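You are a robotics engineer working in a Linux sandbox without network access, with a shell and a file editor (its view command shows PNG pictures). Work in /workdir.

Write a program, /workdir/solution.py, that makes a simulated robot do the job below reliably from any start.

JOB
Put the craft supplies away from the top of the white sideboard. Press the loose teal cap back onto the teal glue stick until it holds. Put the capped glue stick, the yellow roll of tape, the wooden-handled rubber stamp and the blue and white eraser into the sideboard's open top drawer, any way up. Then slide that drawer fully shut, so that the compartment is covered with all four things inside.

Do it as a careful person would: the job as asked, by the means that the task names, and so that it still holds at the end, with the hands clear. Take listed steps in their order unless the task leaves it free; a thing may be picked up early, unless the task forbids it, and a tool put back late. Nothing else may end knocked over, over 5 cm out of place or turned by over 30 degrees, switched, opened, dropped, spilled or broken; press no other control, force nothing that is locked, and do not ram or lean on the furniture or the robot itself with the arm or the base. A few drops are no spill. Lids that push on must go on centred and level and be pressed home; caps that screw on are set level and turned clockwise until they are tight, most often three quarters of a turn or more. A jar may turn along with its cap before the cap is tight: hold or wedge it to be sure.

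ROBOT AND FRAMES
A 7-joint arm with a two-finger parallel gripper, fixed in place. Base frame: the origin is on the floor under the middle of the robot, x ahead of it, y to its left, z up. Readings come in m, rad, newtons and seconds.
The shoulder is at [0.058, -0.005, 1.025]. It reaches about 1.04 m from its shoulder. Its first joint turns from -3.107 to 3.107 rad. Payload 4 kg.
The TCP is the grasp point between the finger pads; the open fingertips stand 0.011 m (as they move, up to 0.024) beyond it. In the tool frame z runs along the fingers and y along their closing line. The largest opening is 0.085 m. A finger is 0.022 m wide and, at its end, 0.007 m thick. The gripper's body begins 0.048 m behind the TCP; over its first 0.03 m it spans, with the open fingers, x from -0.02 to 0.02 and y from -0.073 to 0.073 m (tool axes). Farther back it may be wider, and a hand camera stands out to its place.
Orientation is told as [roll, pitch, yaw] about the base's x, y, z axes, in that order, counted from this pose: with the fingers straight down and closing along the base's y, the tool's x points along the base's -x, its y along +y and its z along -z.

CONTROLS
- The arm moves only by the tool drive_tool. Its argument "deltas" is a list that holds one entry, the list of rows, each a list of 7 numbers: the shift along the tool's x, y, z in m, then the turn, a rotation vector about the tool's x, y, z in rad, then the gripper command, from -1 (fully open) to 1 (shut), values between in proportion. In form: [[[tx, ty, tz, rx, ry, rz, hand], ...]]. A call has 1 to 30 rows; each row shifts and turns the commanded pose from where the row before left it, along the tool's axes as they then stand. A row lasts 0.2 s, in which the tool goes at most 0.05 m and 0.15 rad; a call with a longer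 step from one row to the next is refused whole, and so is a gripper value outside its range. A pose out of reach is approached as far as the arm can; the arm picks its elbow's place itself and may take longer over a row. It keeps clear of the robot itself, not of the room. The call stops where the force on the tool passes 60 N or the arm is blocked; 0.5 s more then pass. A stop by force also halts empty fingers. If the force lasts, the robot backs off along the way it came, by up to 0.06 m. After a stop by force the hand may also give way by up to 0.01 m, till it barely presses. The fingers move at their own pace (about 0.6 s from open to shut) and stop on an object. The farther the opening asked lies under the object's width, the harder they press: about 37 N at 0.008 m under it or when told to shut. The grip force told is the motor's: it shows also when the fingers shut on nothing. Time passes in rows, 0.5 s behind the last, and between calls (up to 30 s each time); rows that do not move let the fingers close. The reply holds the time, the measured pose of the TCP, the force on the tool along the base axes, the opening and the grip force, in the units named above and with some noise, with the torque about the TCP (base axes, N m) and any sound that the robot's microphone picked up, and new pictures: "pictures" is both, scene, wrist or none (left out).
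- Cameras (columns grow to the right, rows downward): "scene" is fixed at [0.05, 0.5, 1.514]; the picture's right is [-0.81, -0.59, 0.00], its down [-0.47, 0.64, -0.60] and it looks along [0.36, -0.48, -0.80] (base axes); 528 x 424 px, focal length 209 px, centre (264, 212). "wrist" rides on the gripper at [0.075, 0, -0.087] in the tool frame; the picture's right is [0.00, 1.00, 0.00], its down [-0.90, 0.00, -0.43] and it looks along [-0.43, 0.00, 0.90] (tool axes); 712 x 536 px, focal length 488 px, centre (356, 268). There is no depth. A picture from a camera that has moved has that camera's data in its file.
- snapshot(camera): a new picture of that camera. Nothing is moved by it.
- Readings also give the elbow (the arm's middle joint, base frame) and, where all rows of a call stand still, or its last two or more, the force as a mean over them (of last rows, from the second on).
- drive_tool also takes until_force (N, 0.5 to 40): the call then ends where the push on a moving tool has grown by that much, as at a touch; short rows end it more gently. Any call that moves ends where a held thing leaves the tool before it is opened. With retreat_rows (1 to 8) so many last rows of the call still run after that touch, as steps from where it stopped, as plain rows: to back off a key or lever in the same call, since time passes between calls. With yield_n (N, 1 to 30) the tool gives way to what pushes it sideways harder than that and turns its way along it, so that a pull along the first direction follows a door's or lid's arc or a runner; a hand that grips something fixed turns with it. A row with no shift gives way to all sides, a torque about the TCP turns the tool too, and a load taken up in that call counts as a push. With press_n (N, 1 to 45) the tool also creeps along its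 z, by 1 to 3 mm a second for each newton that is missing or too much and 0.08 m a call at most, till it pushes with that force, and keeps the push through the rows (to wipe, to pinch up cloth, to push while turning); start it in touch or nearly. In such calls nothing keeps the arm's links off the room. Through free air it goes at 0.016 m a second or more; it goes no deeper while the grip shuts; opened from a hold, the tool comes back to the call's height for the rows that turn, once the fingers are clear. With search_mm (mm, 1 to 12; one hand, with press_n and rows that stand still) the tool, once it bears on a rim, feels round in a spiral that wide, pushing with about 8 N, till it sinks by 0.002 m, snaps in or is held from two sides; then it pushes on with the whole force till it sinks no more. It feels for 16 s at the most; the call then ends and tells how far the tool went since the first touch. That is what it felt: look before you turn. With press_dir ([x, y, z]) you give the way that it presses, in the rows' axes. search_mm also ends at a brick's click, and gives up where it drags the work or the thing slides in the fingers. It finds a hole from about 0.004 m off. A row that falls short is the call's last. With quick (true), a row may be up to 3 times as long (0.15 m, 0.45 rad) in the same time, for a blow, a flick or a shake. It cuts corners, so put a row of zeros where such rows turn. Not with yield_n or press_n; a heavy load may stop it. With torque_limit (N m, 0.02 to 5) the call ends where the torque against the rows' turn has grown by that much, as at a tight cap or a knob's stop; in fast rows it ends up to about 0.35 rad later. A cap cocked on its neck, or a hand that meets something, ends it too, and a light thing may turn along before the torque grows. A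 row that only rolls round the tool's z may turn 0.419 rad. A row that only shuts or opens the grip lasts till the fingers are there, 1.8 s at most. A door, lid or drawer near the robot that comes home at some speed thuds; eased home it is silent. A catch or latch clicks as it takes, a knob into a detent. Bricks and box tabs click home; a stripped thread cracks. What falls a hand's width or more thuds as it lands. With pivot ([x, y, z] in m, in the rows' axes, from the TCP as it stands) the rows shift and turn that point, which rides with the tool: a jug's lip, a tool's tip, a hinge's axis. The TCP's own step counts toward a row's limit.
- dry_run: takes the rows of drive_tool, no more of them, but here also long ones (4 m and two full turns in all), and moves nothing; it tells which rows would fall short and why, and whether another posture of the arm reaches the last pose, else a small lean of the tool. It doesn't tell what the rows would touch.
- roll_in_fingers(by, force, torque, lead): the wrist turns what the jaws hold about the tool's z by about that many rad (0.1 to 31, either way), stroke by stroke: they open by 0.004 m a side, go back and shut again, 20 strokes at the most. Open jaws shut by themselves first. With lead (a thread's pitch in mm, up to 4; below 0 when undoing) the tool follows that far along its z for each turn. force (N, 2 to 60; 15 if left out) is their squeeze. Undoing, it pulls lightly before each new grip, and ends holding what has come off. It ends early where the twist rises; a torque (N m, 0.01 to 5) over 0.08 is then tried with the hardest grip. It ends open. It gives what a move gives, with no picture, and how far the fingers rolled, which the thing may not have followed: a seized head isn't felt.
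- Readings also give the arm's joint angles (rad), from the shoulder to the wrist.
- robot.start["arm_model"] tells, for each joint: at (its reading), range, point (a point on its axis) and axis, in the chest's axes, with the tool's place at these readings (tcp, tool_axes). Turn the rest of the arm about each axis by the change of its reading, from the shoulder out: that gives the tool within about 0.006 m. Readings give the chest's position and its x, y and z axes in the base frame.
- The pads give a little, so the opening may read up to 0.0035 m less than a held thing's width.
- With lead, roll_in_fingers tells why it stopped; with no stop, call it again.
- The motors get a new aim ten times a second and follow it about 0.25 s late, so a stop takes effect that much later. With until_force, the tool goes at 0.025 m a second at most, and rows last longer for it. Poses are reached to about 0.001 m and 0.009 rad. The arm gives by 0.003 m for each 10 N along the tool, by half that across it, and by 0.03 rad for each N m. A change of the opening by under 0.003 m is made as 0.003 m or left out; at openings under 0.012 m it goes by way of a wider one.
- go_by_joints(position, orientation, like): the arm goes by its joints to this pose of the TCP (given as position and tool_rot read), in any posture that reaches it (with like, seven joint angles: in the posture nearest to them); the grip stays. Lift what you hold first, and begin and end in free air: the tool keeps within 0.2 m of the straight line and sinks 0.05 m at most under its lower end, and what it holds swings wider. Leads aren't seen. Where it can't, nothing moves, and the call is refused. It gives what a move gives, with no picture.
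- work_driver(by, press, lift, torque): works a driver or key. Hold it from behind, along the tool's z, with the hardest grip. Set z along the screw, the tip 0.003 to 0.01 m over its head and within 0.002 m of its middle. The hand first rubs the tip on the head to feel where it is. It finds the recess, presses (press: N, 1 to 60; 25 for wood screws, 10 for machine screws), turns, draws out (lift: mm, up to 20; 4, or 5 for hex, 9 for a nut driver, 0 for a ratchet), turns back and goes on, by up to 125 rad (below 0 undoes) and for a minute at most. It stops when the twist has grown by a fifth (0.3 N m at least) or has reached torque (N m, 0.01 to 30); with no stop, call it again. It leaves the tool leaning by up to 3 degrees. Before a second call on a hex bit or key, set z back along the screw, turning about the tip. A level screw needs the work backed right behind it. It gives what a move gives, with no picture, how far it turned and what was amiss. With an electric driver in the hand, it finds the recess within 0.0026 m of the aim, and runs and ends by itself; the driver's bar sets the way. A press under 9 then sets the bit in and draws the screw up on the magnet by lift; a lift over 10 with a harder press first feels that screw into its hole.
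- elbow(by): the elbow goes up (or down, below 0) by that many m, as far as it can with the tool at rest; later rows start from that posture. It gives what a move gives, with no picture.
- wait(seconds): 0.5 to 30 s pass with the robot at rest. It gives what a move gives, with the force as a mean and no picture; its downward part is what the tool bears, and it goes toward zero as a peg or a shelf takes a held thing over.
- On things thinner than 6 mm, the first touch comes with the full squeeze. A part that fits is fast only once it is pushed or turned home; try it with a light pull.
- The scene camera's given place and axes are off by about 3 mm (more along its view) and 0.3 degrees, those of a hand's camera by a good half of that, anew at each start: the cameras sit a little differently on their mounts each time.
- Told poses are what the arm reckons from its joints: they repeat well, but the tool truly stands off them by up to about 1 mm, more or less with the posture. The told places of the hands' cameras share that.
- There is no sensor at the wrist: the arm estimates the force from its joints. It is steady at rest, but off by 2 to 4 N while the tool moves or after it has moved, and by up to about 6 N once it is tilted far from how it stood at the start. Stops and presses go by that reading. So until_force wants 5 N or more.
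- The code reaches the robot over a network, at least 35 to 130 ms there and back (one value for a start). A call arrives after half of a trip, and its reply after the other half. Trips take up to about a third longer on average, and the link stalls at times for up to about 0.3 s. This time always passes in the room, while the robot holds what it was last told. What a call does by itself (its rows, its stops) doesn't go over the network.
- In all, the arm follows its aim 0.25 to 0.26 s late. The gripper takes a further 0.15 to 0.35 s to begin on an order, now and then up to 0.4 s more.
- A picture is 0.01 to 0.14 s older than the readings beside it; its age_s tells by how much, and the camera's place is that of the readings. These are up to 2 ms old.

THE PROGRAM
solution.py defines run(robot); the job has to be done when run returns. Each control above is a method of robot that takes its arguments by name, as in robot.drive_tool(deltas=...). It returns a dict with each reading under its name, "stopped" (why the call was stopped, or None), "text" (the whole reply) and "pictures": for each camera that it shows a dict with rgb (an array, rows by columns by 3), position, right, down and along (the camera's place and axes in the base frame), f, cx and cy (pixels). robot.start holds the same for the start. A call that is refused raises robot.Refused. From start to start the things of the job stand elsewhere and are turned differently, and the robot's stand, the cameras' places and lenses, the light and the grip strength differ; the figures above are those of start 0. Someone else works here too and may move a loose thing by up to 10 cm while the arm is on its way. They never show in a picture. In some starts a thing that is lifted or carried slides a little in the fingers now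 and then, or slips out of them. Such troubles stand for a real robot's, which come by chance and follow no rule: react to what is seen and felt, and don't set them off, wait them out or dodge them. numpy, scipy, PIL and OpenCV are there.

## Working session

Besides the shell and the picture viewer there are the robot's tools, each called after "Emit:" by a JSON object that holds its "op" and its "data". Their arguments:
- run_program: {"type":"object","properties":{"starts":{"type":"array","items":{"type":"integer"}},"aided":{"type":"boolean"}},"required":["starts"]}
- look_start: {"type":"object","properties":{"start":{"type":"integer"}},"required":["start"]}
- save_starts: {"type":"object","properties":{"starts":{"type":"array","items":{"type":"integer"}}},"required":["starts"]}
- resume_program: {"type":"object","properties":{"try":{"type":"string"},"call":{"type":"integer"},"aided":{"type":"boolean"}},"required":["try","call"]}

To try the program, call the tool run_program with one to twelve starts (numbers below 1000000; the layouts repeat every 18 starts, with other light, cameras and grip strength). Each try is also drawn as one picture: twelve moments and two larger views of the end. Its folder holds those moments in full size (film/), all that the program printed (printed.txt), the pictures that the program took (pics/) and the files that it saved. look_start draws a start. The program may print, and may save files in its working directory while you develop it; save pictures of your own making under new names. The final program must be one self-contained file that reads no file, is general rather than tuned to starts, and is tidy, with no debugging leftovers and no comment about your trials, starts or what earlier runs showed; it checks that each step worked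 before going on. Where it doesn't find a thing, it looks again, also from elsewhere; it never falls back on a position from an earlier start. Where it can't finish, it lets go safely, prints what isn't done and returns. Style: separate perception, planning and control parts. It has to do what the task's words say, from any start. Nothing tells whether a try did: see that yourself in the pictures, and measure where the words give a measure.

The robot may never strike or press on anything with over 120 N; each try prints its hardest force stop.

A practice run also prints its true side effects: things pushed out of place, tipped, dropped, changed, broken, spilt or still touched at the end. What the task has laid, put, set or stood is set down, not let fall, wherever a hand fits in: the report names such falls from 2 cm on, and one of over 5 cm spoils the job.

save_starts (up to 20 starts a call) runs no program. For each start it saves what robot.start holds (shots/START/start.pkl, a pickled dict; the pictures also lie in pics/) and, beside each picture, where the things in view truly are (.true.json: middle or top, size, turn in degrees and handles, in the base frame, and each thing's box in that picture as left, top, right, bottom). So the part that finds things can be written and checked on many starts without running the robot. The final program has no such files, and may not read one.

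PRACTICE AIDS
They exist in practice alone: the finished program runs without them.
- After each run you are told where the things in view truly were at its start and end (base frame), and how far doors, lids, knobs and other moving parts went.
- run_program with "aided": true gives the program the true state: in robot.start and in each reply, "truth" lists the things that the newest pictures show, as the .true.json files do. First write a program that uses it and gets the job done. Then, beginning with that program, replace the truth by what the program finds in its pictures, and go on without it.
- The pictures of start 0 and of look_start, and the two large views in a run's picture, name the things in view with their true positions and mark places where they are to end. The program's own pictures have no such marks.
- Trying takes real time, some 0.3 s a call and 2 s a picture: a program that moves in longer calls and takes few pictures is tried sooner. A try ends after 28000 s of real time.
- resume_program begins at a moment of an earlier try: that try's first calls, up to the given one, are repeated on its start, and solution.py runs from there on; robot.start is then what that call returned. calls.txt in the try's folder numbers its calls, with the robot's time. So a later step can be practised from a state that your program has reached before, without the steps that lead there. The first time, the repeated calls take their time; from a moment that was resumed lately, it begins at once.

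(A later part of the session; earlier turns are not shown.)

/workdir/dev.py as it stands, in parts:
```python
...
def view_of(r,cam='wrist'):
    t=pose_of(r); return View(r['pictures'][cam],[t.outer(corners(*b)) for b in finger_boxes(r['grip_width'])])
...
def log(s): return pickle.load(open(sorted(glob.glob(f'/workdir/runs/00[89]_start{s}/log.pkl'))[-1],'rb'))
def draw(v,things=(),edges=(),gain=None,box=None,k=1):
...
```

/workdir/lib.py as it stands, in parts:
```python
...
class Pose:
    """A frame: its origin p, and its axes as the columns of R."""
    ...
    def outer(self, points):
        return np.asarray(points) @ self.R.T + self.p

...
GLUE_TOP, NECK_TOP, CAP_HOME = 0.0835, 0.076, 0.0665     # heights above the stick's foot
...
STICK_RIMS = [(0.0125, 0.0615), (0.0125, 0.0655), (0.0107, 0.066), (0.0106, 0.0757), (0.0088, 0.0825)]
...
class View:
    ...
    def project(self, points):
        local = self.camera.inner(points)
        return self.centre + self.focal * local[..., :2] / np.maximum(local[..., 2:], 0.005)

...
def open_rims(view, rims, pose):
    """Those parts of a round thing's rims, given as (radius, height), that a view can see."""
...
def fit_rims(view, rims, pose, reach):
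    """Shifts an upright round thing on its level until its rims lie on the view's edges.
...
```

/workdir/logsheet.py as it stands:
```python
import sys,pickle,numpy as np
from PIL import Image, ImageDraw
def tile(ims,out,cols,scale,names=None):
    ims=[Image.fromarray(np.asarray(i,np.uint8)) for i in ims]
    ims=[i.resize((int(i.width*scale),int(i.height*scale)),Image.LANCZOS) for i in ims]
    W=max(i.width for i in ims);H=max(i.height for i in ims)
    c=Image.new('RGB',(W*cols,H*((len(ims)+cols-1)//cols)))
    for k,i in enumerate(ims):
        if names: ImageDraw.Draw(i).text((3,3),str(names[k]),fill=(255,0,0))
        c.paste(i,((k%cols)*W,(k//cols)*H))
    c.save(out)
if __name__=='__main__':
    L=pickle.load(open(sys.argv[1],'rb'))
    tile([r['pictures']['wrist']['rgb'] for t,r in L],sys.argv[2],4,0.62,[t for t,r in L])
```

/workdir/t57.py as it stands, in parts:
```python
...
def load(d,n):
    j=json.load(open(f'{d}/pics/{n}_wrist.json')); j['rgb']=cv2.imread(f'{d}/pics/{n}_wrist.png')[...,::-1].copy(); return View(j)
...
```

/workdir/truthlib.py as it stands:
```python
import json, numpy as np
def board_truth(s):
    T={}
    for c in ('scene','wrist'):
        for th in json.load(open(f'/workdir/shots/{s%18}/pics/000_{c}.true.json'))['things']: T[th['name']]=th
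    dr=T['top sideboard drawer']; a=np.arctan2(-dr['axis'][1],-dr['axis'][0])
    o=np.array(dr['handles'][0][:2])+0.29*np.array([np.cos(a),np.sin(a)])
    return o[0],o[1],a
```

```bash
cd /workdir && f=runs/045_start140/trace.txt; grep -n "PIC\|neck_rim\|fit_rims\|plan_stick_views\|thread\|HEARD" $f | sed -n 7,112p | cut -c1-150 | grep -v "^.*=fit_rims.*0.17[01][0-9], 0.8\] .* 0.4[67]" | tail -52; cat t56.py | head -40
```

```text
261:  #53 5 t130.9 p[0.7205, 0.0841, 0.9321] w0.0853 F[0.59, -0.93, -0.2] q[0.2, 0.7, 0.1, 1.3, -0.2, 0.8, 0.3]   g0.1 PIC27
276:  #57 1 t137.4 p[0.7289, 0.0869, 0.8829] w0.0525 F[0.62, 2.13, 0.58] q[0.2, 0.8, 0.2, 1.3, -0.2, 0.7, 0.2]   g0.1 PIC28
283:=plan_stick_views [[<[0.6898, 0.1146, 0.8408] [1.07, 0.35, 0.0]> <[0.6525, 0.135, 0.841] [1.07, 0.35, 0.0]>] [<[0.6745, 0.1139, 0.8408] [0.67, 0.3
284:  #60 17 t146.4 p[0.6895, 0.1152, 0.8417] w0.0256 F[0.2, -0.34, -0.75] q[-0.1, 0.9, -0.2, 1.3, -0.2, 0.8, 1.1]   g23.3 PIC29
285:  #61 6 t148.2 p[0.6524, 0.1353, 0.8421] w0.0256 F[1.14, -0.36, -0.37] q[-0.1, 0.8, -0.2, 1.4, -0.2, 0.7, 1.1]   g22.8 PIC30
286:=fit_rims [<[0.6963, 0.1693, 0.8] [0.0, -0.0, 3.14]> 0.4568]
287:=fit_rims [<[0.6922, 0.1715, 0.8] [0.0, -0.0, 3.14]> 0.3948]
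288:=neck_rim None
289:  #62 10 t151.1 p[0.6522, 0.1349, 0.9613] w0.0256 F[1.51, -0.18, -0.94] q[-0.1, 0.7, -0.2, 1.3, -0.2, 1.0, 1.0]   g23.2 PIC31
302:=plan_stick_views [[<[0.6517, 0.1347, 0.841] [1.07, 0.35, 0.0]> <[0.689, 0.1144, 0.8408] [1.07, 0.35, 0.0]>] [<[0.6605, 0.1299, 0.8409] [1.07, 0.3
303:  #63 10 t154.0 p[0.6521, 0.1347, 0.8427] w0.0256 F[1.55, -0.41, -1.21] q[-0.1, 0.8, -0.3, 1.4, -0.2, 0.7, 1.1]   g22.9 PIC32
304:  #64 6 t155.8 p[0.6888, 0.1147, 0.8424] w0.0256 F[-1.04, 1.27, -0.29] q[-0.1, 0.9, -0.2, 1.3, -0.1, 0.8, 1.1]   g23.0 PIC33
305:=fit_rims [<[0.6922, 0.1715, 0.8] [0.0, -0.0, 3.14]> 0.3788]
306:=fit_rims [<[0.6962, 0.1694, 0.8] [0.0, -0.0, 3.14]> 0.4505]
307:=neck_rim None
308:  #65 10 t158.7 p[0.6887, 0.1139, 0.961] w0.0256 F[0.3, 0.11, 0.68] q[-0.1, 0.7, -0.2, 1.1, -0.2, 1.1, 1.1]   g22.3 PIC34
311:=fit_rims [<[0.6963, 0.1713, 0.8] [0.0, -0.0, 3.14]> 0.5088]
320:=plan_stick_views [[<[0.6897, 0.1145, 0.8408] [1.07, 0.35, 0.0]> <[0.6524, 0.1348, 0.841] [1.07, 0.35, 0.0]>] [<[0.6985, 0.1097, 0.8408] [1.07, 0.
321:  #66 10 t161.7 p[0.6885, 0.1144, 0.8415] w0.0256 F[-0.52, -0.27, 0.83] q[-0.1, 0.9, -0.2, 1.3, -0.2, 0.8, 1.1]   g23.3 PIC35
322:  #67 6 t163.5 p[0.6516, 0.1346, 0.8421] w0.0256 F[0.5, 0.46, -0.85] q[-0.1, 0.8, -0.2, 1.4, -0.2, 0.7, 1.1]   g23.1 PIC36
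323:=fit_rims [<[0.6962, 0.1692, 0.8] [0.0, -0.0, 3.14]> 0.453]
324:=fit_rims [<[0.692, 0.1713, 0.8] [0.0, -0.0, 3.14]> 0.3753]
325:=neck_rim None
326:  #68 10 t166.4 p[0.651, 0.1347, 0.9617] w0.0256 F[-0.98, -0.46, -1.0] q[-0.1, 0.7, -0.2, 1.3, -0.2, 1.0, 1.0]   g22.8 PIC37
370:  #76 5 t180.6 p[0.7194, 0.0839, 0.9362] w0.0848 F[1.61, 0.5, -0.1] q[0.2, 0.7, 0.1, 1.3, -0.2, 0.9, 0.3]   g0.1 PIC38
385:  #80 1 t187.3 p[0.7248, 0.0869, 0.8829] w0.0521 F[1.26, 1.76, -0.31] q[0.2, 0.8, 0.1, 1.3, -0.2, 0.7, 0.2]   g0.1 PIC39
392:=plan_stick_views [[<[0.689, 0.1141, 0.8415] [1.07, 0.34, 0.01]> <[0.6516, 0.1344, 0.8417] [1.07, 0.34, 0.01]>] [<[0.6978, 0.1093, 0.8414] [1.07, 
393:  #83 17 t196.1 p[0.6879, 0.1141, 0.8425] w0.026 F[0.99, -0.24, -1.64] q[-0.1, 0.9, -0.3, 1.3, -0.1, 0.8, 1.1]   g23.0 PIC40
394:  #84 6 t197.8 p[0.6504, 0.1346, 0.8431] w0.026 F[0.01, 0.36, -0.08] q[-0.1, 0.8, -0.3, 1.4, -0.1, 0.7, 1.1]   g22.7 PIC41
396:=fit_rims [<[0.692, 0.1714, 0.8] [0.0, -0.0, 3.14]> 0.3796]
397:=neck_rim [0.6941, 0.1722, 0.8704]
409:note thread True [0.  0.2 0.3]
411:  #93 7 t213.2 p[0.6922, 0.1686, 0.8955] w0.026 F[-0.6, -1.0, 2.0] q[0.0, 0.8, -0.3, 1.2, -0.1, 0.9, 1.0] until_force=18 STOP: the force on the to
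441:  #103 8 t231.3 p[0.6817, 0.2309, 0.9359] w0.0853 F[0.68, 0.77, -0.51] q[0.4, 0.8, 0.1, 1.1, -0.1, 1.0, 0.1]   g0.1 PIC42
455:  #107 1 t237.0 p[0.6868, 0.2341, 0.8817] w0.0672 F[2.05, 0.65, -0.32] q[0.4, 0.8, 0.1, 1.2, -0.1, 0.9, 0.1]   g0.1 PIC43
462:  #111 22 t245.0 p[0.5431, 0.3103, 0.8401] w0.0 F[1.8, -1.2, -0.1] q[0.5, 0.7, -0.1, 1.6, -0.0, 0.6, 0.2] STOP: the held thing left the tool; the 
472:  #115 9 t253.2 p[0.509, 0.3297, 0.9246] w0.0853 F[2.04, -0.29, -1.23] q[0.9, 0.5, 0.3, 1.8, 0.1, 0.5, -0.5]   g0.2 PIC44
474:  #116 8 t255.4 p[0.4975, 0.1838, 0.9161] w0.0853 F[2.16, 0.83, 0.33] q[0.9, 0.3, 0.5, 2.2, 0.2, 0.0, -0.5]   g0.0 PIC45
491:  #118 17 t264.7 p[0.5498, 0.3137, 0.7112] w0.0672 F[2.23, 0.52, -0.75] q[1.1, 1.1, 0.6, 1.4, -0.3, 0.7, -1.2]   g0.0 PIC46
504:  #122 1 t270.6 p[0.5548, 0.3081, 0.6586] w0.0672 F[3.03, -0.94, 0.14] q[1.1, 1.2, 0.6, 1.4, -0.3, 0.6, -1.2]   g0.1 PIC47
533:  #132 14 t292.6 p[0.8094, 0.1114, 0.9713] w0.0853 F[2.49, -0.08, -0.14] q[0.1, 0.8, -0.1, 0.9, 0.0, 0.9, 0.1]   g0.0 PIC48
546:  #136 1 t298.3 p[0.8192, 0.1158, 0.9185] w0.058 F[3.61, 0.92, 0.02] q[0.1, 0.9, -0.1, 1.0, 0.0, 0.8, 0.1]   g0.1 PIC49
576:  #147 16 t327.9 p[0.7645, -0.0073, 0.933] w0.0764 F[1.76, -0.38, -0.79] q[0.0, 0.9, 0.1, 0.9, 0.0, 1.1, -0.2]   g0.1 PIC50
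587:  #151 1 t336.4 p[0.7698, -0.0288, 0.8816] w0.0483 F[-0.07, -1.84, -0.23] q[-0.4, 1.2, -0.6, 0.6, -0.0, 1.3, 1.5]   g0.0 PIC51
604:  #159 13 t370.2 p[0.6459, -0.0366, 1.095] w0.0853 F[3.39, -0.49, -0.02] q[-0.1, 0.2, -0.0, 1.7, -0.1, 0.4, 0.1]   g0.0 PIC52
606:  #160 10 t372.8 p[0.6462, 0.1737, 1.0951] w0.0853 F[3.08, 0.08, 0.36] q[0.4, 0.3, 0.1, 1.7, 0.3, 0.5, -0.4]   g0.0 PIC53
607:  #161 10 t375.4 p[0.648, 0.3868, 1.0952] w0.0853 F[3.33, -0.12, 0.0] q[0.8, 0.5, 0.1, 1.3, 0.4, 0.7, -0.6]   g0.1 PIC54
622:  #163 15 t379.3 p[0.7553, -0.006, 0.9371] w0.0853 F[-0.1, -0.7, -0.11] q[-0.2, 1.0, -0.4, 0.7, 0.1, 1.3, 0.9]   g0.1 PIC55
632:  #167 1 t385.1 p[0.7581, 0.0003, 0.8837] w0.0483 F[0.4, -0.05, -0.62] q[-0.2, 1.0, -0.4, 0.8, 0.1, 1.2, 0.9]   g0.1 PIC56
649:  #175 16 t419.9 p[0.6456, -0.0366, 1.0946] w0.0848 F[5.59, -0.29, 0.59] q[-0.2, 0.2, -0.1, 1.7, -0.0, 0.4, 0.1]   g0.0 PIC57
651:  #176 10 t422.5 p[0.646, 0.1735, 1.0948] w0.0848 F[4.12, 0.85, -0.88] q[0.3, 0.3, -0.0, 1.7, 0.4, 0.5, -0.5]   g0.0 PIC58
652:  #177 10 t425.1 p[0.6487, 0.3869, 1.0948] w0.0848 F[2.99, 0.28, -0.3] q[0.7, 0.5, -0.0, 1.3, 0.5, 0.7, -0.7]   g0.1 PIC59
from dev import *
L=pickle.load(open('runs/040_start55/log.pkl','rb'))
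v=view_of(L[8][1]); old=Pose(np.array([0.3504, 0.6273,0.8]),np.eye(3))
print([t['centre'] for t in L[8][1]['truth'] if t['name']=='glue stick'])
p,s=fit_rims(v,STICK_RIMS,old,0.008); print(p.p,s,match(v,OPEN_STICK,p),likeness([v],OPEN_STICK,p))
for d in ((.03,0),(0,.04),(-.04,0),(0,-.03),(.06,-.006),(0.087,0.058),(0.125,-0.024),(.015,0),(0,.02)):
    q,s=fit_rims(v,STICK_RIMS,old.shifted([*d,0]),0.008); print(d,round(s,2))
cv2.imwrite('v/a.png',draw(v,edges=[p.outer(open_rims(v,STICK_RIMS,p)[0][::4])])[...,::-1])
```

```bash
cd /workdir && f=runs/045_start140/trace.txt; sed -n 568,700p $f | grep -v "^>locate\|^=locate\|can_do\|=plan_grasps\|>choose" | cut -c1-210
```

```text
=neighbour_in_way None
>take _ eraser _
=choose_grasp <grasp <[0.7755, -0.0089, 0.8235] [-0.19, 0.25, 0.0]> 0.062 0.076 cr6.4>
  #147 16 t327.9 p[0.7645, -0.0073, 0.933] w0.0764 F[1.76, -0.38, -0.79] q[0.0, 0.9, 0.1, 0.9, 0.0, 1.1, -0.2]   g0.1 PIC50
  TRUTH rubber stamp [0.83, 0.116, 0.839] -> [0.561, 0.391, 0.614] tilt 0
>refresh _ _ eraser
=find <eraser [0.7755, -0.01, 0.806] up1.00 L0.68>
=refresh <eraser [0.7755, -0.01, 0.806] up1.00 L0.68>
=choose_grasp <grasp <[0.7731, -0.0177, 0.829] [1.28, 0.55, -0.0]> 0.022 0.048 cr5.6>
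  #149 18 t332.9 p[0.7665, -0.0408, 0.9337] w0.0483 F[0.63, -0.29, -0.91] q[-0.4, 1.1, -0.6, 0.5, -0.0, 1.5, 1.4]   g0.1 
  #150 11 t335.6 p[0.7697, -0.0287, 0.881] w0.0483 F[-0.1, -1.9, -0.3] q[-0.4, 1.2, -0.6, 0.6, -0.0, 1.3, 1.5] until_force=8   g0.1 
  #151 1 t336.4 p[0.7698, -0.0288, 0.8816] w0.0483 F[-0.07, -1.84, -0.23] q[-0.4, 1.2, -0.6, 0.6, -0.0, 1.3, 1.5]   g0.0 PIC51
=match [0.6563 0.9994]
  #152 11 t339.1 p[0.7727, -0.0168, 0.8293] w0.0483 F[1.1, -0.3, -0.4] q[-0.4, 1.2, -0.6, 0.7, -0.0, 1.2, 1.5] until_force=8   g0.1 
  #153 5 t341.1 p[0.773, -0.0172, 0.8298] w0.0225 F[1.17, -0.23, -1.82] q[-0.4, 1.2, -0.6, 0.7, -0.0, 1.2, 1.5]   g22.5 
>set_down _ [[[0.464, 0.1185, 0.576] 0.19] [[0.4639, 0.1435, 0.576] 0.1769] ..] [0 -0.15 ..]
=plan_set_downs [<[0.5596, 0.2755, 0.6059] [-1.05, 0.55, 0.0]> <[0.5135, 0.1685, 0.6158] [0.52, 0.25, 0.0]> ..]
  #155 30 t361.0 p[0.7424, 0.0249, 0.8426] w0.0 F[1.2, 0.2, -0.1] q[-0.4, 1.0, -0.5, 1.2, -0.1, 0.7, 1.2] STOP: the held thing left the tool; the commanded pose is now the measured   g18.2 
!set_down Trouble the eraser slipped out of the fingers
!stow Trouble the eraser slipped out of the fingers
>let_go _
  #156 5 t363.0 p[0.7424, 0.0253, 0.8428] w0.0199 F[1.79, -0.32, -0.81] q[-0.4, 1.0, -0.5, 1.2, -0.1, 0.7, 1.2]   g0.0 
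  #157 6 t364.7 p[0.7424, 0.0247, 0.8833] w0.0199 F[0.8, -0.6, -1.9] q[-0.4, 0.9, -0.5, 1.2, -0.1, 0.8, 1.2]   g0.0 
  #158 4 t366.1 p[0.7426, 0.0246, 0.9128] w0.0199 F[2.09, 0.58, -0.07] q[-0.4, 0.9, -0.5, 1.2, -0.1, 0.9, 1.1]   g0.1 
>stow _ eraser
>survey _ 0
  #159 13 t370.2 p[0.6459, -0.0366, 1.095] w0.0853 F[3.39, -0.49, -0.02] q[-0.1, 0.2, -0.0, 1.7, -0.1, 0.4, 0.1]   g0.0 PIC52
  TRUTH eraser [0.774, -0.009, 0.806] -> [0.761, 0.006, 0.806] tilt 0
  #160 10 t372.8 p[0.6462, 0.1737, 1.0951] w0.0853 F[3.08, 0.08, 0.36] q[0.4, 0.3, 0.1, 1.7, 0.3, 0.5, -0.4]   g0.0 PIC53
  #161 10 t375.4 p[0.648, 0.3868, 1.0952] w0.0853 F[3.33, -0.12, 0.0] q[0.8, 0.5, 0.1, 1.3, 0.4, 0.7, -0.6]   g0.1 PIC54
=find <eraser [0.7654, 0.0071, 0.806] up1.00 L0.70>
>pick _ eraser
=neighbour_in_way None
>take _ eraser _
=choose_grasp <grasp <[0.7623, 0.0029, 0.8288] [0.93, 0.25, -0.0]> 0.022 0.048 cr0.0>
  #163 15 t379.3 p[0.7553, -0.006, 0.9371] w0.0853 F[-0.1, -0.7, -0.11] q[-0.2, 1.0, -0.4, 0.7, 0.1, 1.3, 0.9]   g0.1 PIC55
>refresh _ _ eraser
=find <eraser [0.7639, 0.0087, 0.806] up1.00 L0.71>
=refresh <eraser [0.7639, 0.0087, 0.806] up1.00 L0.71>
=choose_grasp <grasp <[0.7607, 0.0045, 0.8288] [0.93, 0.25, -0.0]> 0.022 0.048 cr0.0>
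  #165 5 t381.6 p[0.7539, -0.0047, 0.937] w0.0483 F[0.33, 0.51, -0.12] q[-0.2, 1.0, -0.4, 0.7, 0.1, 1.3, 0.9]   g0.1 
  #166 11 t384.4 p[0.7581, 0.0003, 0.8834] w0.0483 F[0.3, 0.0, -0.8] q[-0.2, 1.0, -0.4, 0.8, 0.1, 1.2, 0.9] until_force=8   g0.2 
  #167 1 t385.1 p[0.7581, 0.0003, 0.8837] w0.0483 F[0.4, -0.05, -0.62] q[-0.2, 1.0, -0.4, 0.8, 0.1, 1.2, 0.9]   g0.1 PIC56
=match [0.7036 0.9994]
  #168 11 t387.9 p[0.7616, 0.0055, 0.8288] w0.0483 F[1.2, -1.3, 0.2] q[-0.2, 1.1, -0.4, 0.9, 0.1, 1.1, 0.9] until_force=8   g0.0 
  #169 5 t389.9 p[0.7616, 0.0053, 0.8289] w0.0221 F[1.2, -1.36, 0.26] q[-0.2, 1.1, -0.4, 0.9, 0.1, 1.1, 0.9]   g23.0 
>set_down _ [[[0.464, 0.1185, 0.576] 0.19] [[0.4639, 0.1435, 0.576] 0.1769] ..] [0 -0.15 ..]
=plan_set_downs [<[0.5136, 0.1682, 0.61] [1.05, 0.1, 0.0]> <[0.516, 0.1458, 0.6141] [0.79, -0.05, -0.0]> ..]
  #171 28 t410.3 p[0.6902, 0.0944, 0.8455] w0.0 F[2.2, -0.5, -0.2] q[-0.1, 0.9, -0.3, 1.2, 0.2, 1.0, 0.8] STOP: the held thing left the tool; the commanded pose is now the measured   g18.9 
!set_down Trouble the eraser slipped out of the fingers
!stow Trouble the eraser slipped out of the fingers
>let_go _
  #172 5 t412.4 p[0.6903, 0.0945, 0.8455] w0.0199 F[1.1, -0.18, -0.62] q[-0.1, 0.9, -0.3, 1.2, 0.2, 1.0, 0.8]   g0.0 
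  #173 6 t414.2 p[0.6905, 0.0948, 0.8861] w0.0199 F[0.7, 1.2, -1.5] q[-0.1, 0.9, -0.4, 1.1, 0.1, 1.1, 0.8]   g0.0 
  #174 4 t415.5 p[0.6901, 0.0945, 0.9157] w0.0199 F[0.13, 0.2, -0.17] q[-0.1, 0.8, -0.4, 1.1, 0.1, 1.1, 0.8]   g0.1 
>stow _ eraser
>survey _ 0
  #175 16 t419.9 p[0.6456, -0.0366, 1.0946] w0.0848 F[5.59, -0.29, 0.59] q[-0.2, 0.2, -0.1, 1.7, -0.0, 0.4, 0.1]   g0.0 PIC57
  TRUTH eraser [0.761, 0.006, 0.806] -> [0.723, 0.048, 0.806] tilt 0
  #176 10 t422.5 p[0.646, 0.1735, 1.0948] w0.0848 F[4.12, 0.85, -0.88] q[0.3, 0.3, -0.0, 1.7, 0.4, 0.5, -0.5]   g0.0 PIC58
  #177 10 t425.1 p[0.6487, 0.3869, 1.0948] w0.0848 F[2.99, 0.28, -0.3] q[0.7, 0.5, -0.0, 1.3, 0.5, 0.7, -0.7]   g0.1 PIC59
=find <eraser [0.7255, 0.0469, 0.806] up1.00 L0.70>
>pick _ eraser
=neighbour_in_way None
>take _ eraser _
=choose_grasp <grasp <[0.7248, 0.0475, 0.8235] [-0.68, 0.25, 0.0]> 0.062 0.085 cr0.0>
  #179 15 t429.1 p[0.7164, 0.0547, 0.9319] w0.0848 F[3.41, 0.87, -1.58] q[0.2, 0.8, 0.1, 1.0, 0.1, 1.1, -0.9]   g0.1 PIC60
>refresh _ _ eraser
=find <eraser [0.7237, 0.0471, 0.806] up1.00 L0.66>
=refresh <eraser [0.7237, 0.0471, 0.806] up1.00 L0.66>
=choose_grasp <grasp <[0.723, 0.0477, 0.8235] [-0.67, 0.25, -0.0]> 0.062 0.085 cr0.0>
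  #181 5 t430.9 p[0.7146, 0.0547, 0.9319] w0.0848 F[2.74, 1.98, -0.76] q[0.2, 0.8, 0.1, 1.1, 0.1, 1.1, -0.9]   g0.1 
  #182 11 t433.6 p[0.7183, 0.051, 0.8771] w0.0848 F[2.0, 0.1, -0.1] q[0.2, 0.9, 0.1, 1.1, 0.1, 1.0, -0.9] until_force=8   g0.0 
  #183 1 t434.4 p[0.7183, 0.0511, 0.8776] w0.0848 F[1.86, 0.05, 0.0] q[0.2, 0.9, 0.1, 1.1, 0.1, 1.0, -0.9]   g0.2 PIC61
=match [0.6493 0.9995]
  #184 11 t437.2 p[0.7228, 0.048, 0.824] w0.0848 F[2.0, 1.5, 1.3] q[0.2, 0.9, 0.1, 1.2, 0.1, 0.9, -0.9] until_force=8   g0.0 
  #185 5 t439.3 p[0.7235, 0.0475, 0.8245] w0.0624 F[2.22, 1.8, 1.43] q[0.2, 0.9, 0.1, 1.2, 0.1, 0.9, -0.9]   g22.9 
>set_down _ [[[0.464, 0.1185, 0.576] 0.19] [[0.4639, 0.1435, 0.576] 0.1769] ..] [0 -0.15 ..]
=plan_set_downs [<[0.5383, 0.2941, 0.6007] [-1.31, 0.25, 0.0]> <[0.5384, 0.2691, 0.6007] [-1.31, 0.25, 0.0]> ..]
  #187 28 t453.3 p[0.6748, 0.1122, 0.8366] w0.0101 F[1.4, 1.0, 0.6] q[0.4, 0.9, 0.2, 1.3, 0.1, 0.9, -1.1] STOP: the held thing left the tool; the commanded pose is now the measured   g1.9 
!set_down Trouble the eraser slipped out of the fingers
!stow Trouble the eraser slipped out of the fingers
>let_go _
  #188 5 t455.2 p[0.6749, 0.1121, 0.8366] w0.03 F[1.73, 1.62, -0.82] q[0.4, 0.9, 0.2, 1.3, 0.1, 0.9, -1.1]   g0.1 
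  #189 6 t457.0 p[0.6745, 0.1122, 0.8771] w0.03 F[3.1, 2.0, 0.9] q[0.4, 0.8, 0.2, 1.2, 0.1, 1.0, -1.1]   g0.1 
  #190 4 t458.3 p[0.6748, 0.1126, 0.9105] w0.03 F[1.35, 0.48, 0.44] q[0.4, 0.8, 0.2, 1.2, 0.1, 1.1, -1.1]   g0.0 
>stow _ eraser
>survey _ 0
  #191 14 t462.8 p[0.6463, -0.0367, 1.0956] w0.0853 F[3.04, 0.61, 0.82] q[-0.3, 0.2, -0.3, 1.7, 0.1, 0.5, -0.0]   g0.1 PIC62
  TRUTH eraser [0.723, 0.048, 0.806] -> [0.707, 0.069, 0.806] tilt 0
  #192 10 t465.3 p[0.6463, 0.1732, 1.095] w0.0853 F[4.06, 0.72, 0.76] q[0.2, 0.3, -0.2, 1.7, 0.4, 0.5, -0.5]   g0.0 PIC63
  #193 10 t468.0 p[0.6489, 0.387, 1.0945] w0.0853 F[3.59, 0.45, -0.61] q[0.6, 0.5, -0.1, 1.3, 0.6, 0.7, -0.8]   g0.2 PIC64
=find <eraser [0.7089, 0.0674, 0.806] up1.00 L0.70>
>pick _ eraser
```

```bash
cd /workdir && cat dev.py | head -40; cat > t140.py <<'E'
from dev import *
L=pickle.load(open('runs/045_start140/log.pkl','rb'))
near=Pose(np.array([0.6964,0.1693,0.8]),np.eye(3))
ims=[]
for a,b in ((29,30),(32,33),(35,36),(40,41)):
    vs=[view_of(L[i][1]) for i in (a,b)]
    sq,eyes=[],[v.camera.p for v in vs]
    for v in vs:
        pose,pl=fit_rims(v,STICK_RIMS,near,0.008)
        ray=pose.outer([0,0,NECK_TOP])-v.camera.p
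        sq.append(np.eye(3)-np.outer(ray,ray)/(ray@ray))
        if a==29:
            im=draw(v,edges=[pose.outer(open_rims(v,STICK_RIMS,pose)[0][::2])])
            c=v.project(pose.outer([0,0,NECK_TOP])).astype(int); ims.append(cv2.resize(im[max(c[1]-110,0):,max(c[0]-110,0):][:240,:220],None,fx=2.5,fy=2.5,interpolation=cv2.INTER_CUBIC))
    rim=np.linalg.solve(sum(sq),sum(s@e for s,e in zip(sq,eyes)))
    print(rim,max(np.linalg.norm(s@(rim-e)) for s,e in zip(sq,eyes)),eyes,[t['centre'] for t in L[a][1]['truth'] if t['name']=='glue stick'])
cv2.imwrite('v/a.png',np.hstack(ims)[...,::-1])
E
python t140.py
```

```text
import pickle,sys,glob,time,os
sys.path.insert(0,'/workdir')
from lib import *
import lib
from truthlib import board_truth
from logsheet import tile
np.set_printoptions(suppress=True,linewidth=200,precision=4)
def pose_of(r): return Pose(np.array(r['position']),Rotation.from_euler('xyz',r['tool_rot']).as_matrix()@np.diag([-1.,1,-1]))
def view_of(r,cam='wrist'):
    t=pose_of(r); return View(r['pictures'][cam],[t.outer(corners(*b)) for b in finger_boxes(r['grip_width'])])
def true_board(s):
    x,y,a=board_truth(s); return Sideboard(Pose(np.array([x,y,0]),turn(2,a)),0.28)
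NAMES={'glue stick cap':CAP,'glue stick':OPEN_STICK,'washi tape roll':TAPE,'rubber stamp':STAMP,'eraser':ERASER}
def true_things(L):
    T={}
    for _,r in L:
        for t in r.get('truth',[]):
            if t['name'] in NAMES: T[NAMES[t['name']]]=Thing(NAMES[t['name']],Pose(np.array([*t['centre'][:2],t['foot_top_z'][0]]),turn(2,np.radians(t['yaw']))))
    return T
def log(s): return pickle.load(open(sorted(glob.glob(f'/workdir/runs/00[89]_start{s}/log.pkl'))[-1],'rb'))
def draw(v,things=(),edges=(),gain=None,box=None,k=1):
    im=v.rgb*(gain or 225/np.percentile(v.rgb,98)); x0,y0,x1,y1=box or (0,0,*v.size)
    im=np.clip(im,0,255).astype(np.uint8); im=np.pad(im,((400,400),(400,400),(0,0)))[y0+400:y1+400,x0+400:x1+400]
    im=cv2.resize(im,None,fx=k,fy=k,interpolation=cv2.INTER_CUBIC)
    f=lambda P:np.round(np.clip((v.project(P)-[x0,y0]+.5)*k-.5,-9000,9000)*16).astype(np.int32)
    for t in things:
        for P,c in t.kind.parts: cv2.polylines(im,[cv2.convexHull(f(t.pose.outer(P)))],True,(255,0,0) if c else (255,0,255),1,cv2.LINE_AA,4)
    for P in edges:
        for q in f(P): cv2.circle(im,tuple(map(int,q)),12,(255,0,0),-1,cv2.LINE_AA,4)
    return im
[0.6946 0.1716 0.8668] 6.311241267642319e-05 [array([0.7096, 0.151 , 0.9496]), array([0.6728, 0.1713, 0.9503])] [[0.695, 0.17, 0.842]]
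[0.6947 0.1716 0.8671] 8.298007559919125e-05 [array([0.672 , 0.1709, 0.9507]), array([0.7088, 0.1507, 0.9504])] [[0.695, 0.17, 0.842]]
[0.6946 0.1715 0.8669] 0.00013280664372164347 [array([0.7085, 0.1505, 0.9492]), array([0.6713, 0.1706, 0.9501])] [[0.695, 0.17, 0.842]]
[0.6947 0.1716 0.8668] 0.00014143823086969995 [array([0.7085, 0.1502, 0.9498]), array([0.6709, 0.1708, 0.9508])] [[0.695, 0.17, 0.842]]
```

View /workdir/v/a.png

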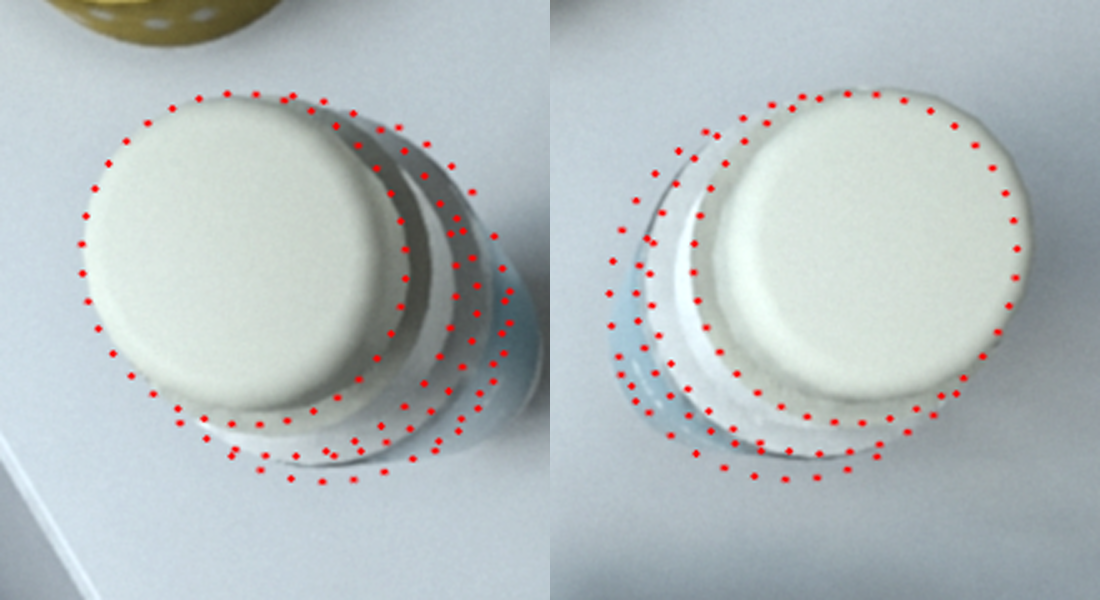

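```bash
cd /workdir && sed -n '92,140p' runs/044_start140/calls.txt | tr '\n' ';'; ls runs/044_start140/pics/*wrist.png | tail -14 | tr '\n' ' '; python - <<'E'
import glob,cv2,json,numpy as np
ims=[]
for f in sorted(glob.glob('runs/044_start140/pics/*_wrist.png'))[-12:]:
    im=cv2.imread(f).astype(np.float32); im=np.clip(im*235/np.percentile(im,97),0,255).astype(np.uint8)
    im=cv2.resize(im,None,fx=.5,fy=.5,interpolation=cv2.INTER_AREA); j=json.load(open(f[:-3]+'json'))
    cv2.putText(im,f[-13:-10]+' '+str(np.round(j['position'],2)),(4,18),0,.5,(0,0,255),1); ims.append(im)
cv2.imwrite('v/a.png',np.vstack([np.hstack(ims[i:i+4]) for i in range(0,12,4)]))
E
ls runs/*/log.pkl | wc -l
```

```text
92 207.2 s drive_tool;93 209.2 s drive_tool;94 231.5 s dry_run;95 233.3 s drive_tool;96 235.1 s drive_tool;97 236.8 s drive_tool;98 238.2 s drive_tool;99 242.8 s drive_tool;100 245.3 s drive_tool;101 247.9 s drive_tool;102 248.4 s dry_run;103 251.7 s drive_tool;104 251.9 s dry_run;105 253.5 s drive_tool;106 256.2 s drive_tool;107 257.0 s drive_tool;108 258.6 s drive_tool;109 260.3 s drive_tool;110 261.6 s drive_tool;111 264.2 s drive_tool;112 266.8 s drive_tool;113 269.3 s drive_tool;114 269.7 s dry_run;115 273.4 s drive_tool;116 273.6 s dry_run;117 275.1 s drive_tool;118 277.9 s drive_tool;119 278.6 s drive_tool;120 281.6 s drive_tool;121 283.7 s drive_tool;122 302.4 s dry_run;123 306.7 s drive_tool;124 308.6 s drive_tool;125 310.4 s drive_tool;126 311.7 s drive_tool;127 316.7 s drive_tool;128 318.9 s drive_tool;129 322.3 s drive_tool;130 324.4 s drive_tool;131 325.1 s dry_run;132 328.5 s drive_tool;133 332.1 s drive_tool;134 338.6 s drive_tool;135 340.4 s drive_tool;136 342.7 s drive_tool;137 344.7 s drive_tool;138 346.7 s drive_tool;runs/044_start140/pics/128_wrist.png runs/044_start140/pics/129_wrist.png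 runs/044_start140/pics/131_wrist.png runs/044_start140/pics/133_wrist.png runs/044_start140/pics/137_wrist.png runs/044_start140/pics/142_wrist.png runs/044_start140/pics/143_wrist.png runs/044_start140/pics/144_wrist.png runs/044_start140/pics/146_wrist.png runs/044_start140/pics/151_wrist.png runs/044_start140/pics/160_wrist.png runs/044_start140/pics/161_wrist.png runs/044_start140/pics/163_wrist.png runs/044_start140/pics/164_wrist.png 116
```

View /workdir/v/a.png

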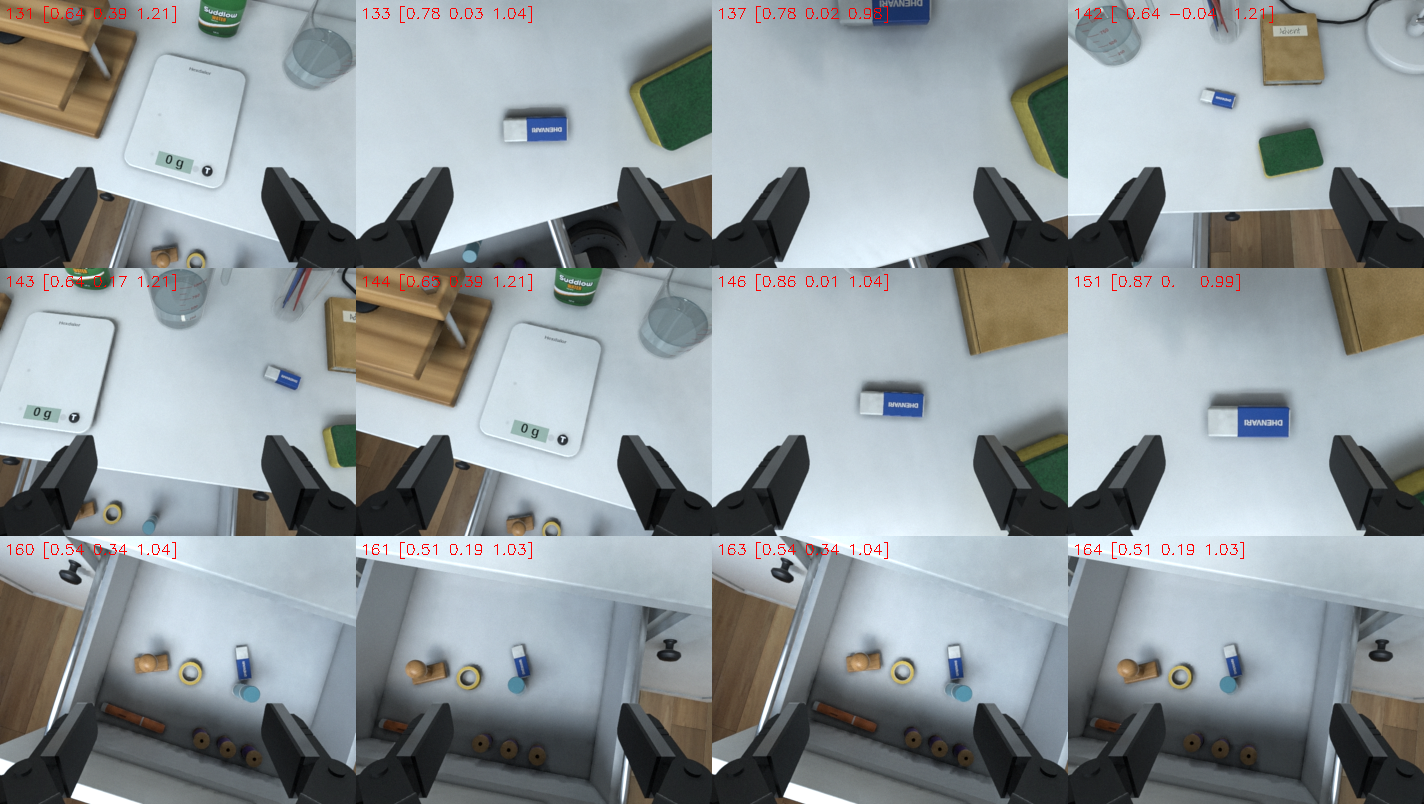

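```bash
cd /workdir && cat > t141.py <<'E'
from dev import *
import re
pairs=[]
for f in sorted(glob.glob('runs/0[2-4]*/trace.txt')):
    if not os.path.exists(f[:-9]+'log.pkl'): continue
    T=open(f).read().split('\n'); L=None
    for i,l in enumerate(T):
        if l.startswith('=plan_stick_views'):
            pics=[];fits=[];res=None
            for m in T[i+1:i+16]:
                if 'PIC' in m and m.startswith('  #'): pics.append(int(m.split('PIC')[1].split()[0]))
                if m.startswith('=fit_rims'): fits.append([float(x) for x in re.findall(r'-?\d+\.?\d*(?:e-?\d+)?',m)[:3]])
                if m.startswith('=neck_rim'): res=m; break
            if len(pics)==2 and fits and res:
                L=L or pickle.load(open(f[:-9]+'log.pkl','rb'))
                nxt=next((m for m in T[i+1:i+45] if m.startswith('note thread') or m.startswith('=plan_stick')),'')
                rs=[{k:L[p][1][k] for k in ('position','tool_rot','grip_width','pictures')} for p in pics]
                tr=[t['centre'] for p in pics for t in L[p][1].get('truth',[]) if t['name']=='glue stick']
                pairs.append((f.split('/')[1],rs,np.mean(fits,0),res,nxt[:40] if nxt.startswith('note') else '',tr[:1]))
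print(len(pairs)); pickle.dump(pairs,open('neckpairs.pkl','wb'))
E
python t141.py; nproc
```

```text
82
2
```

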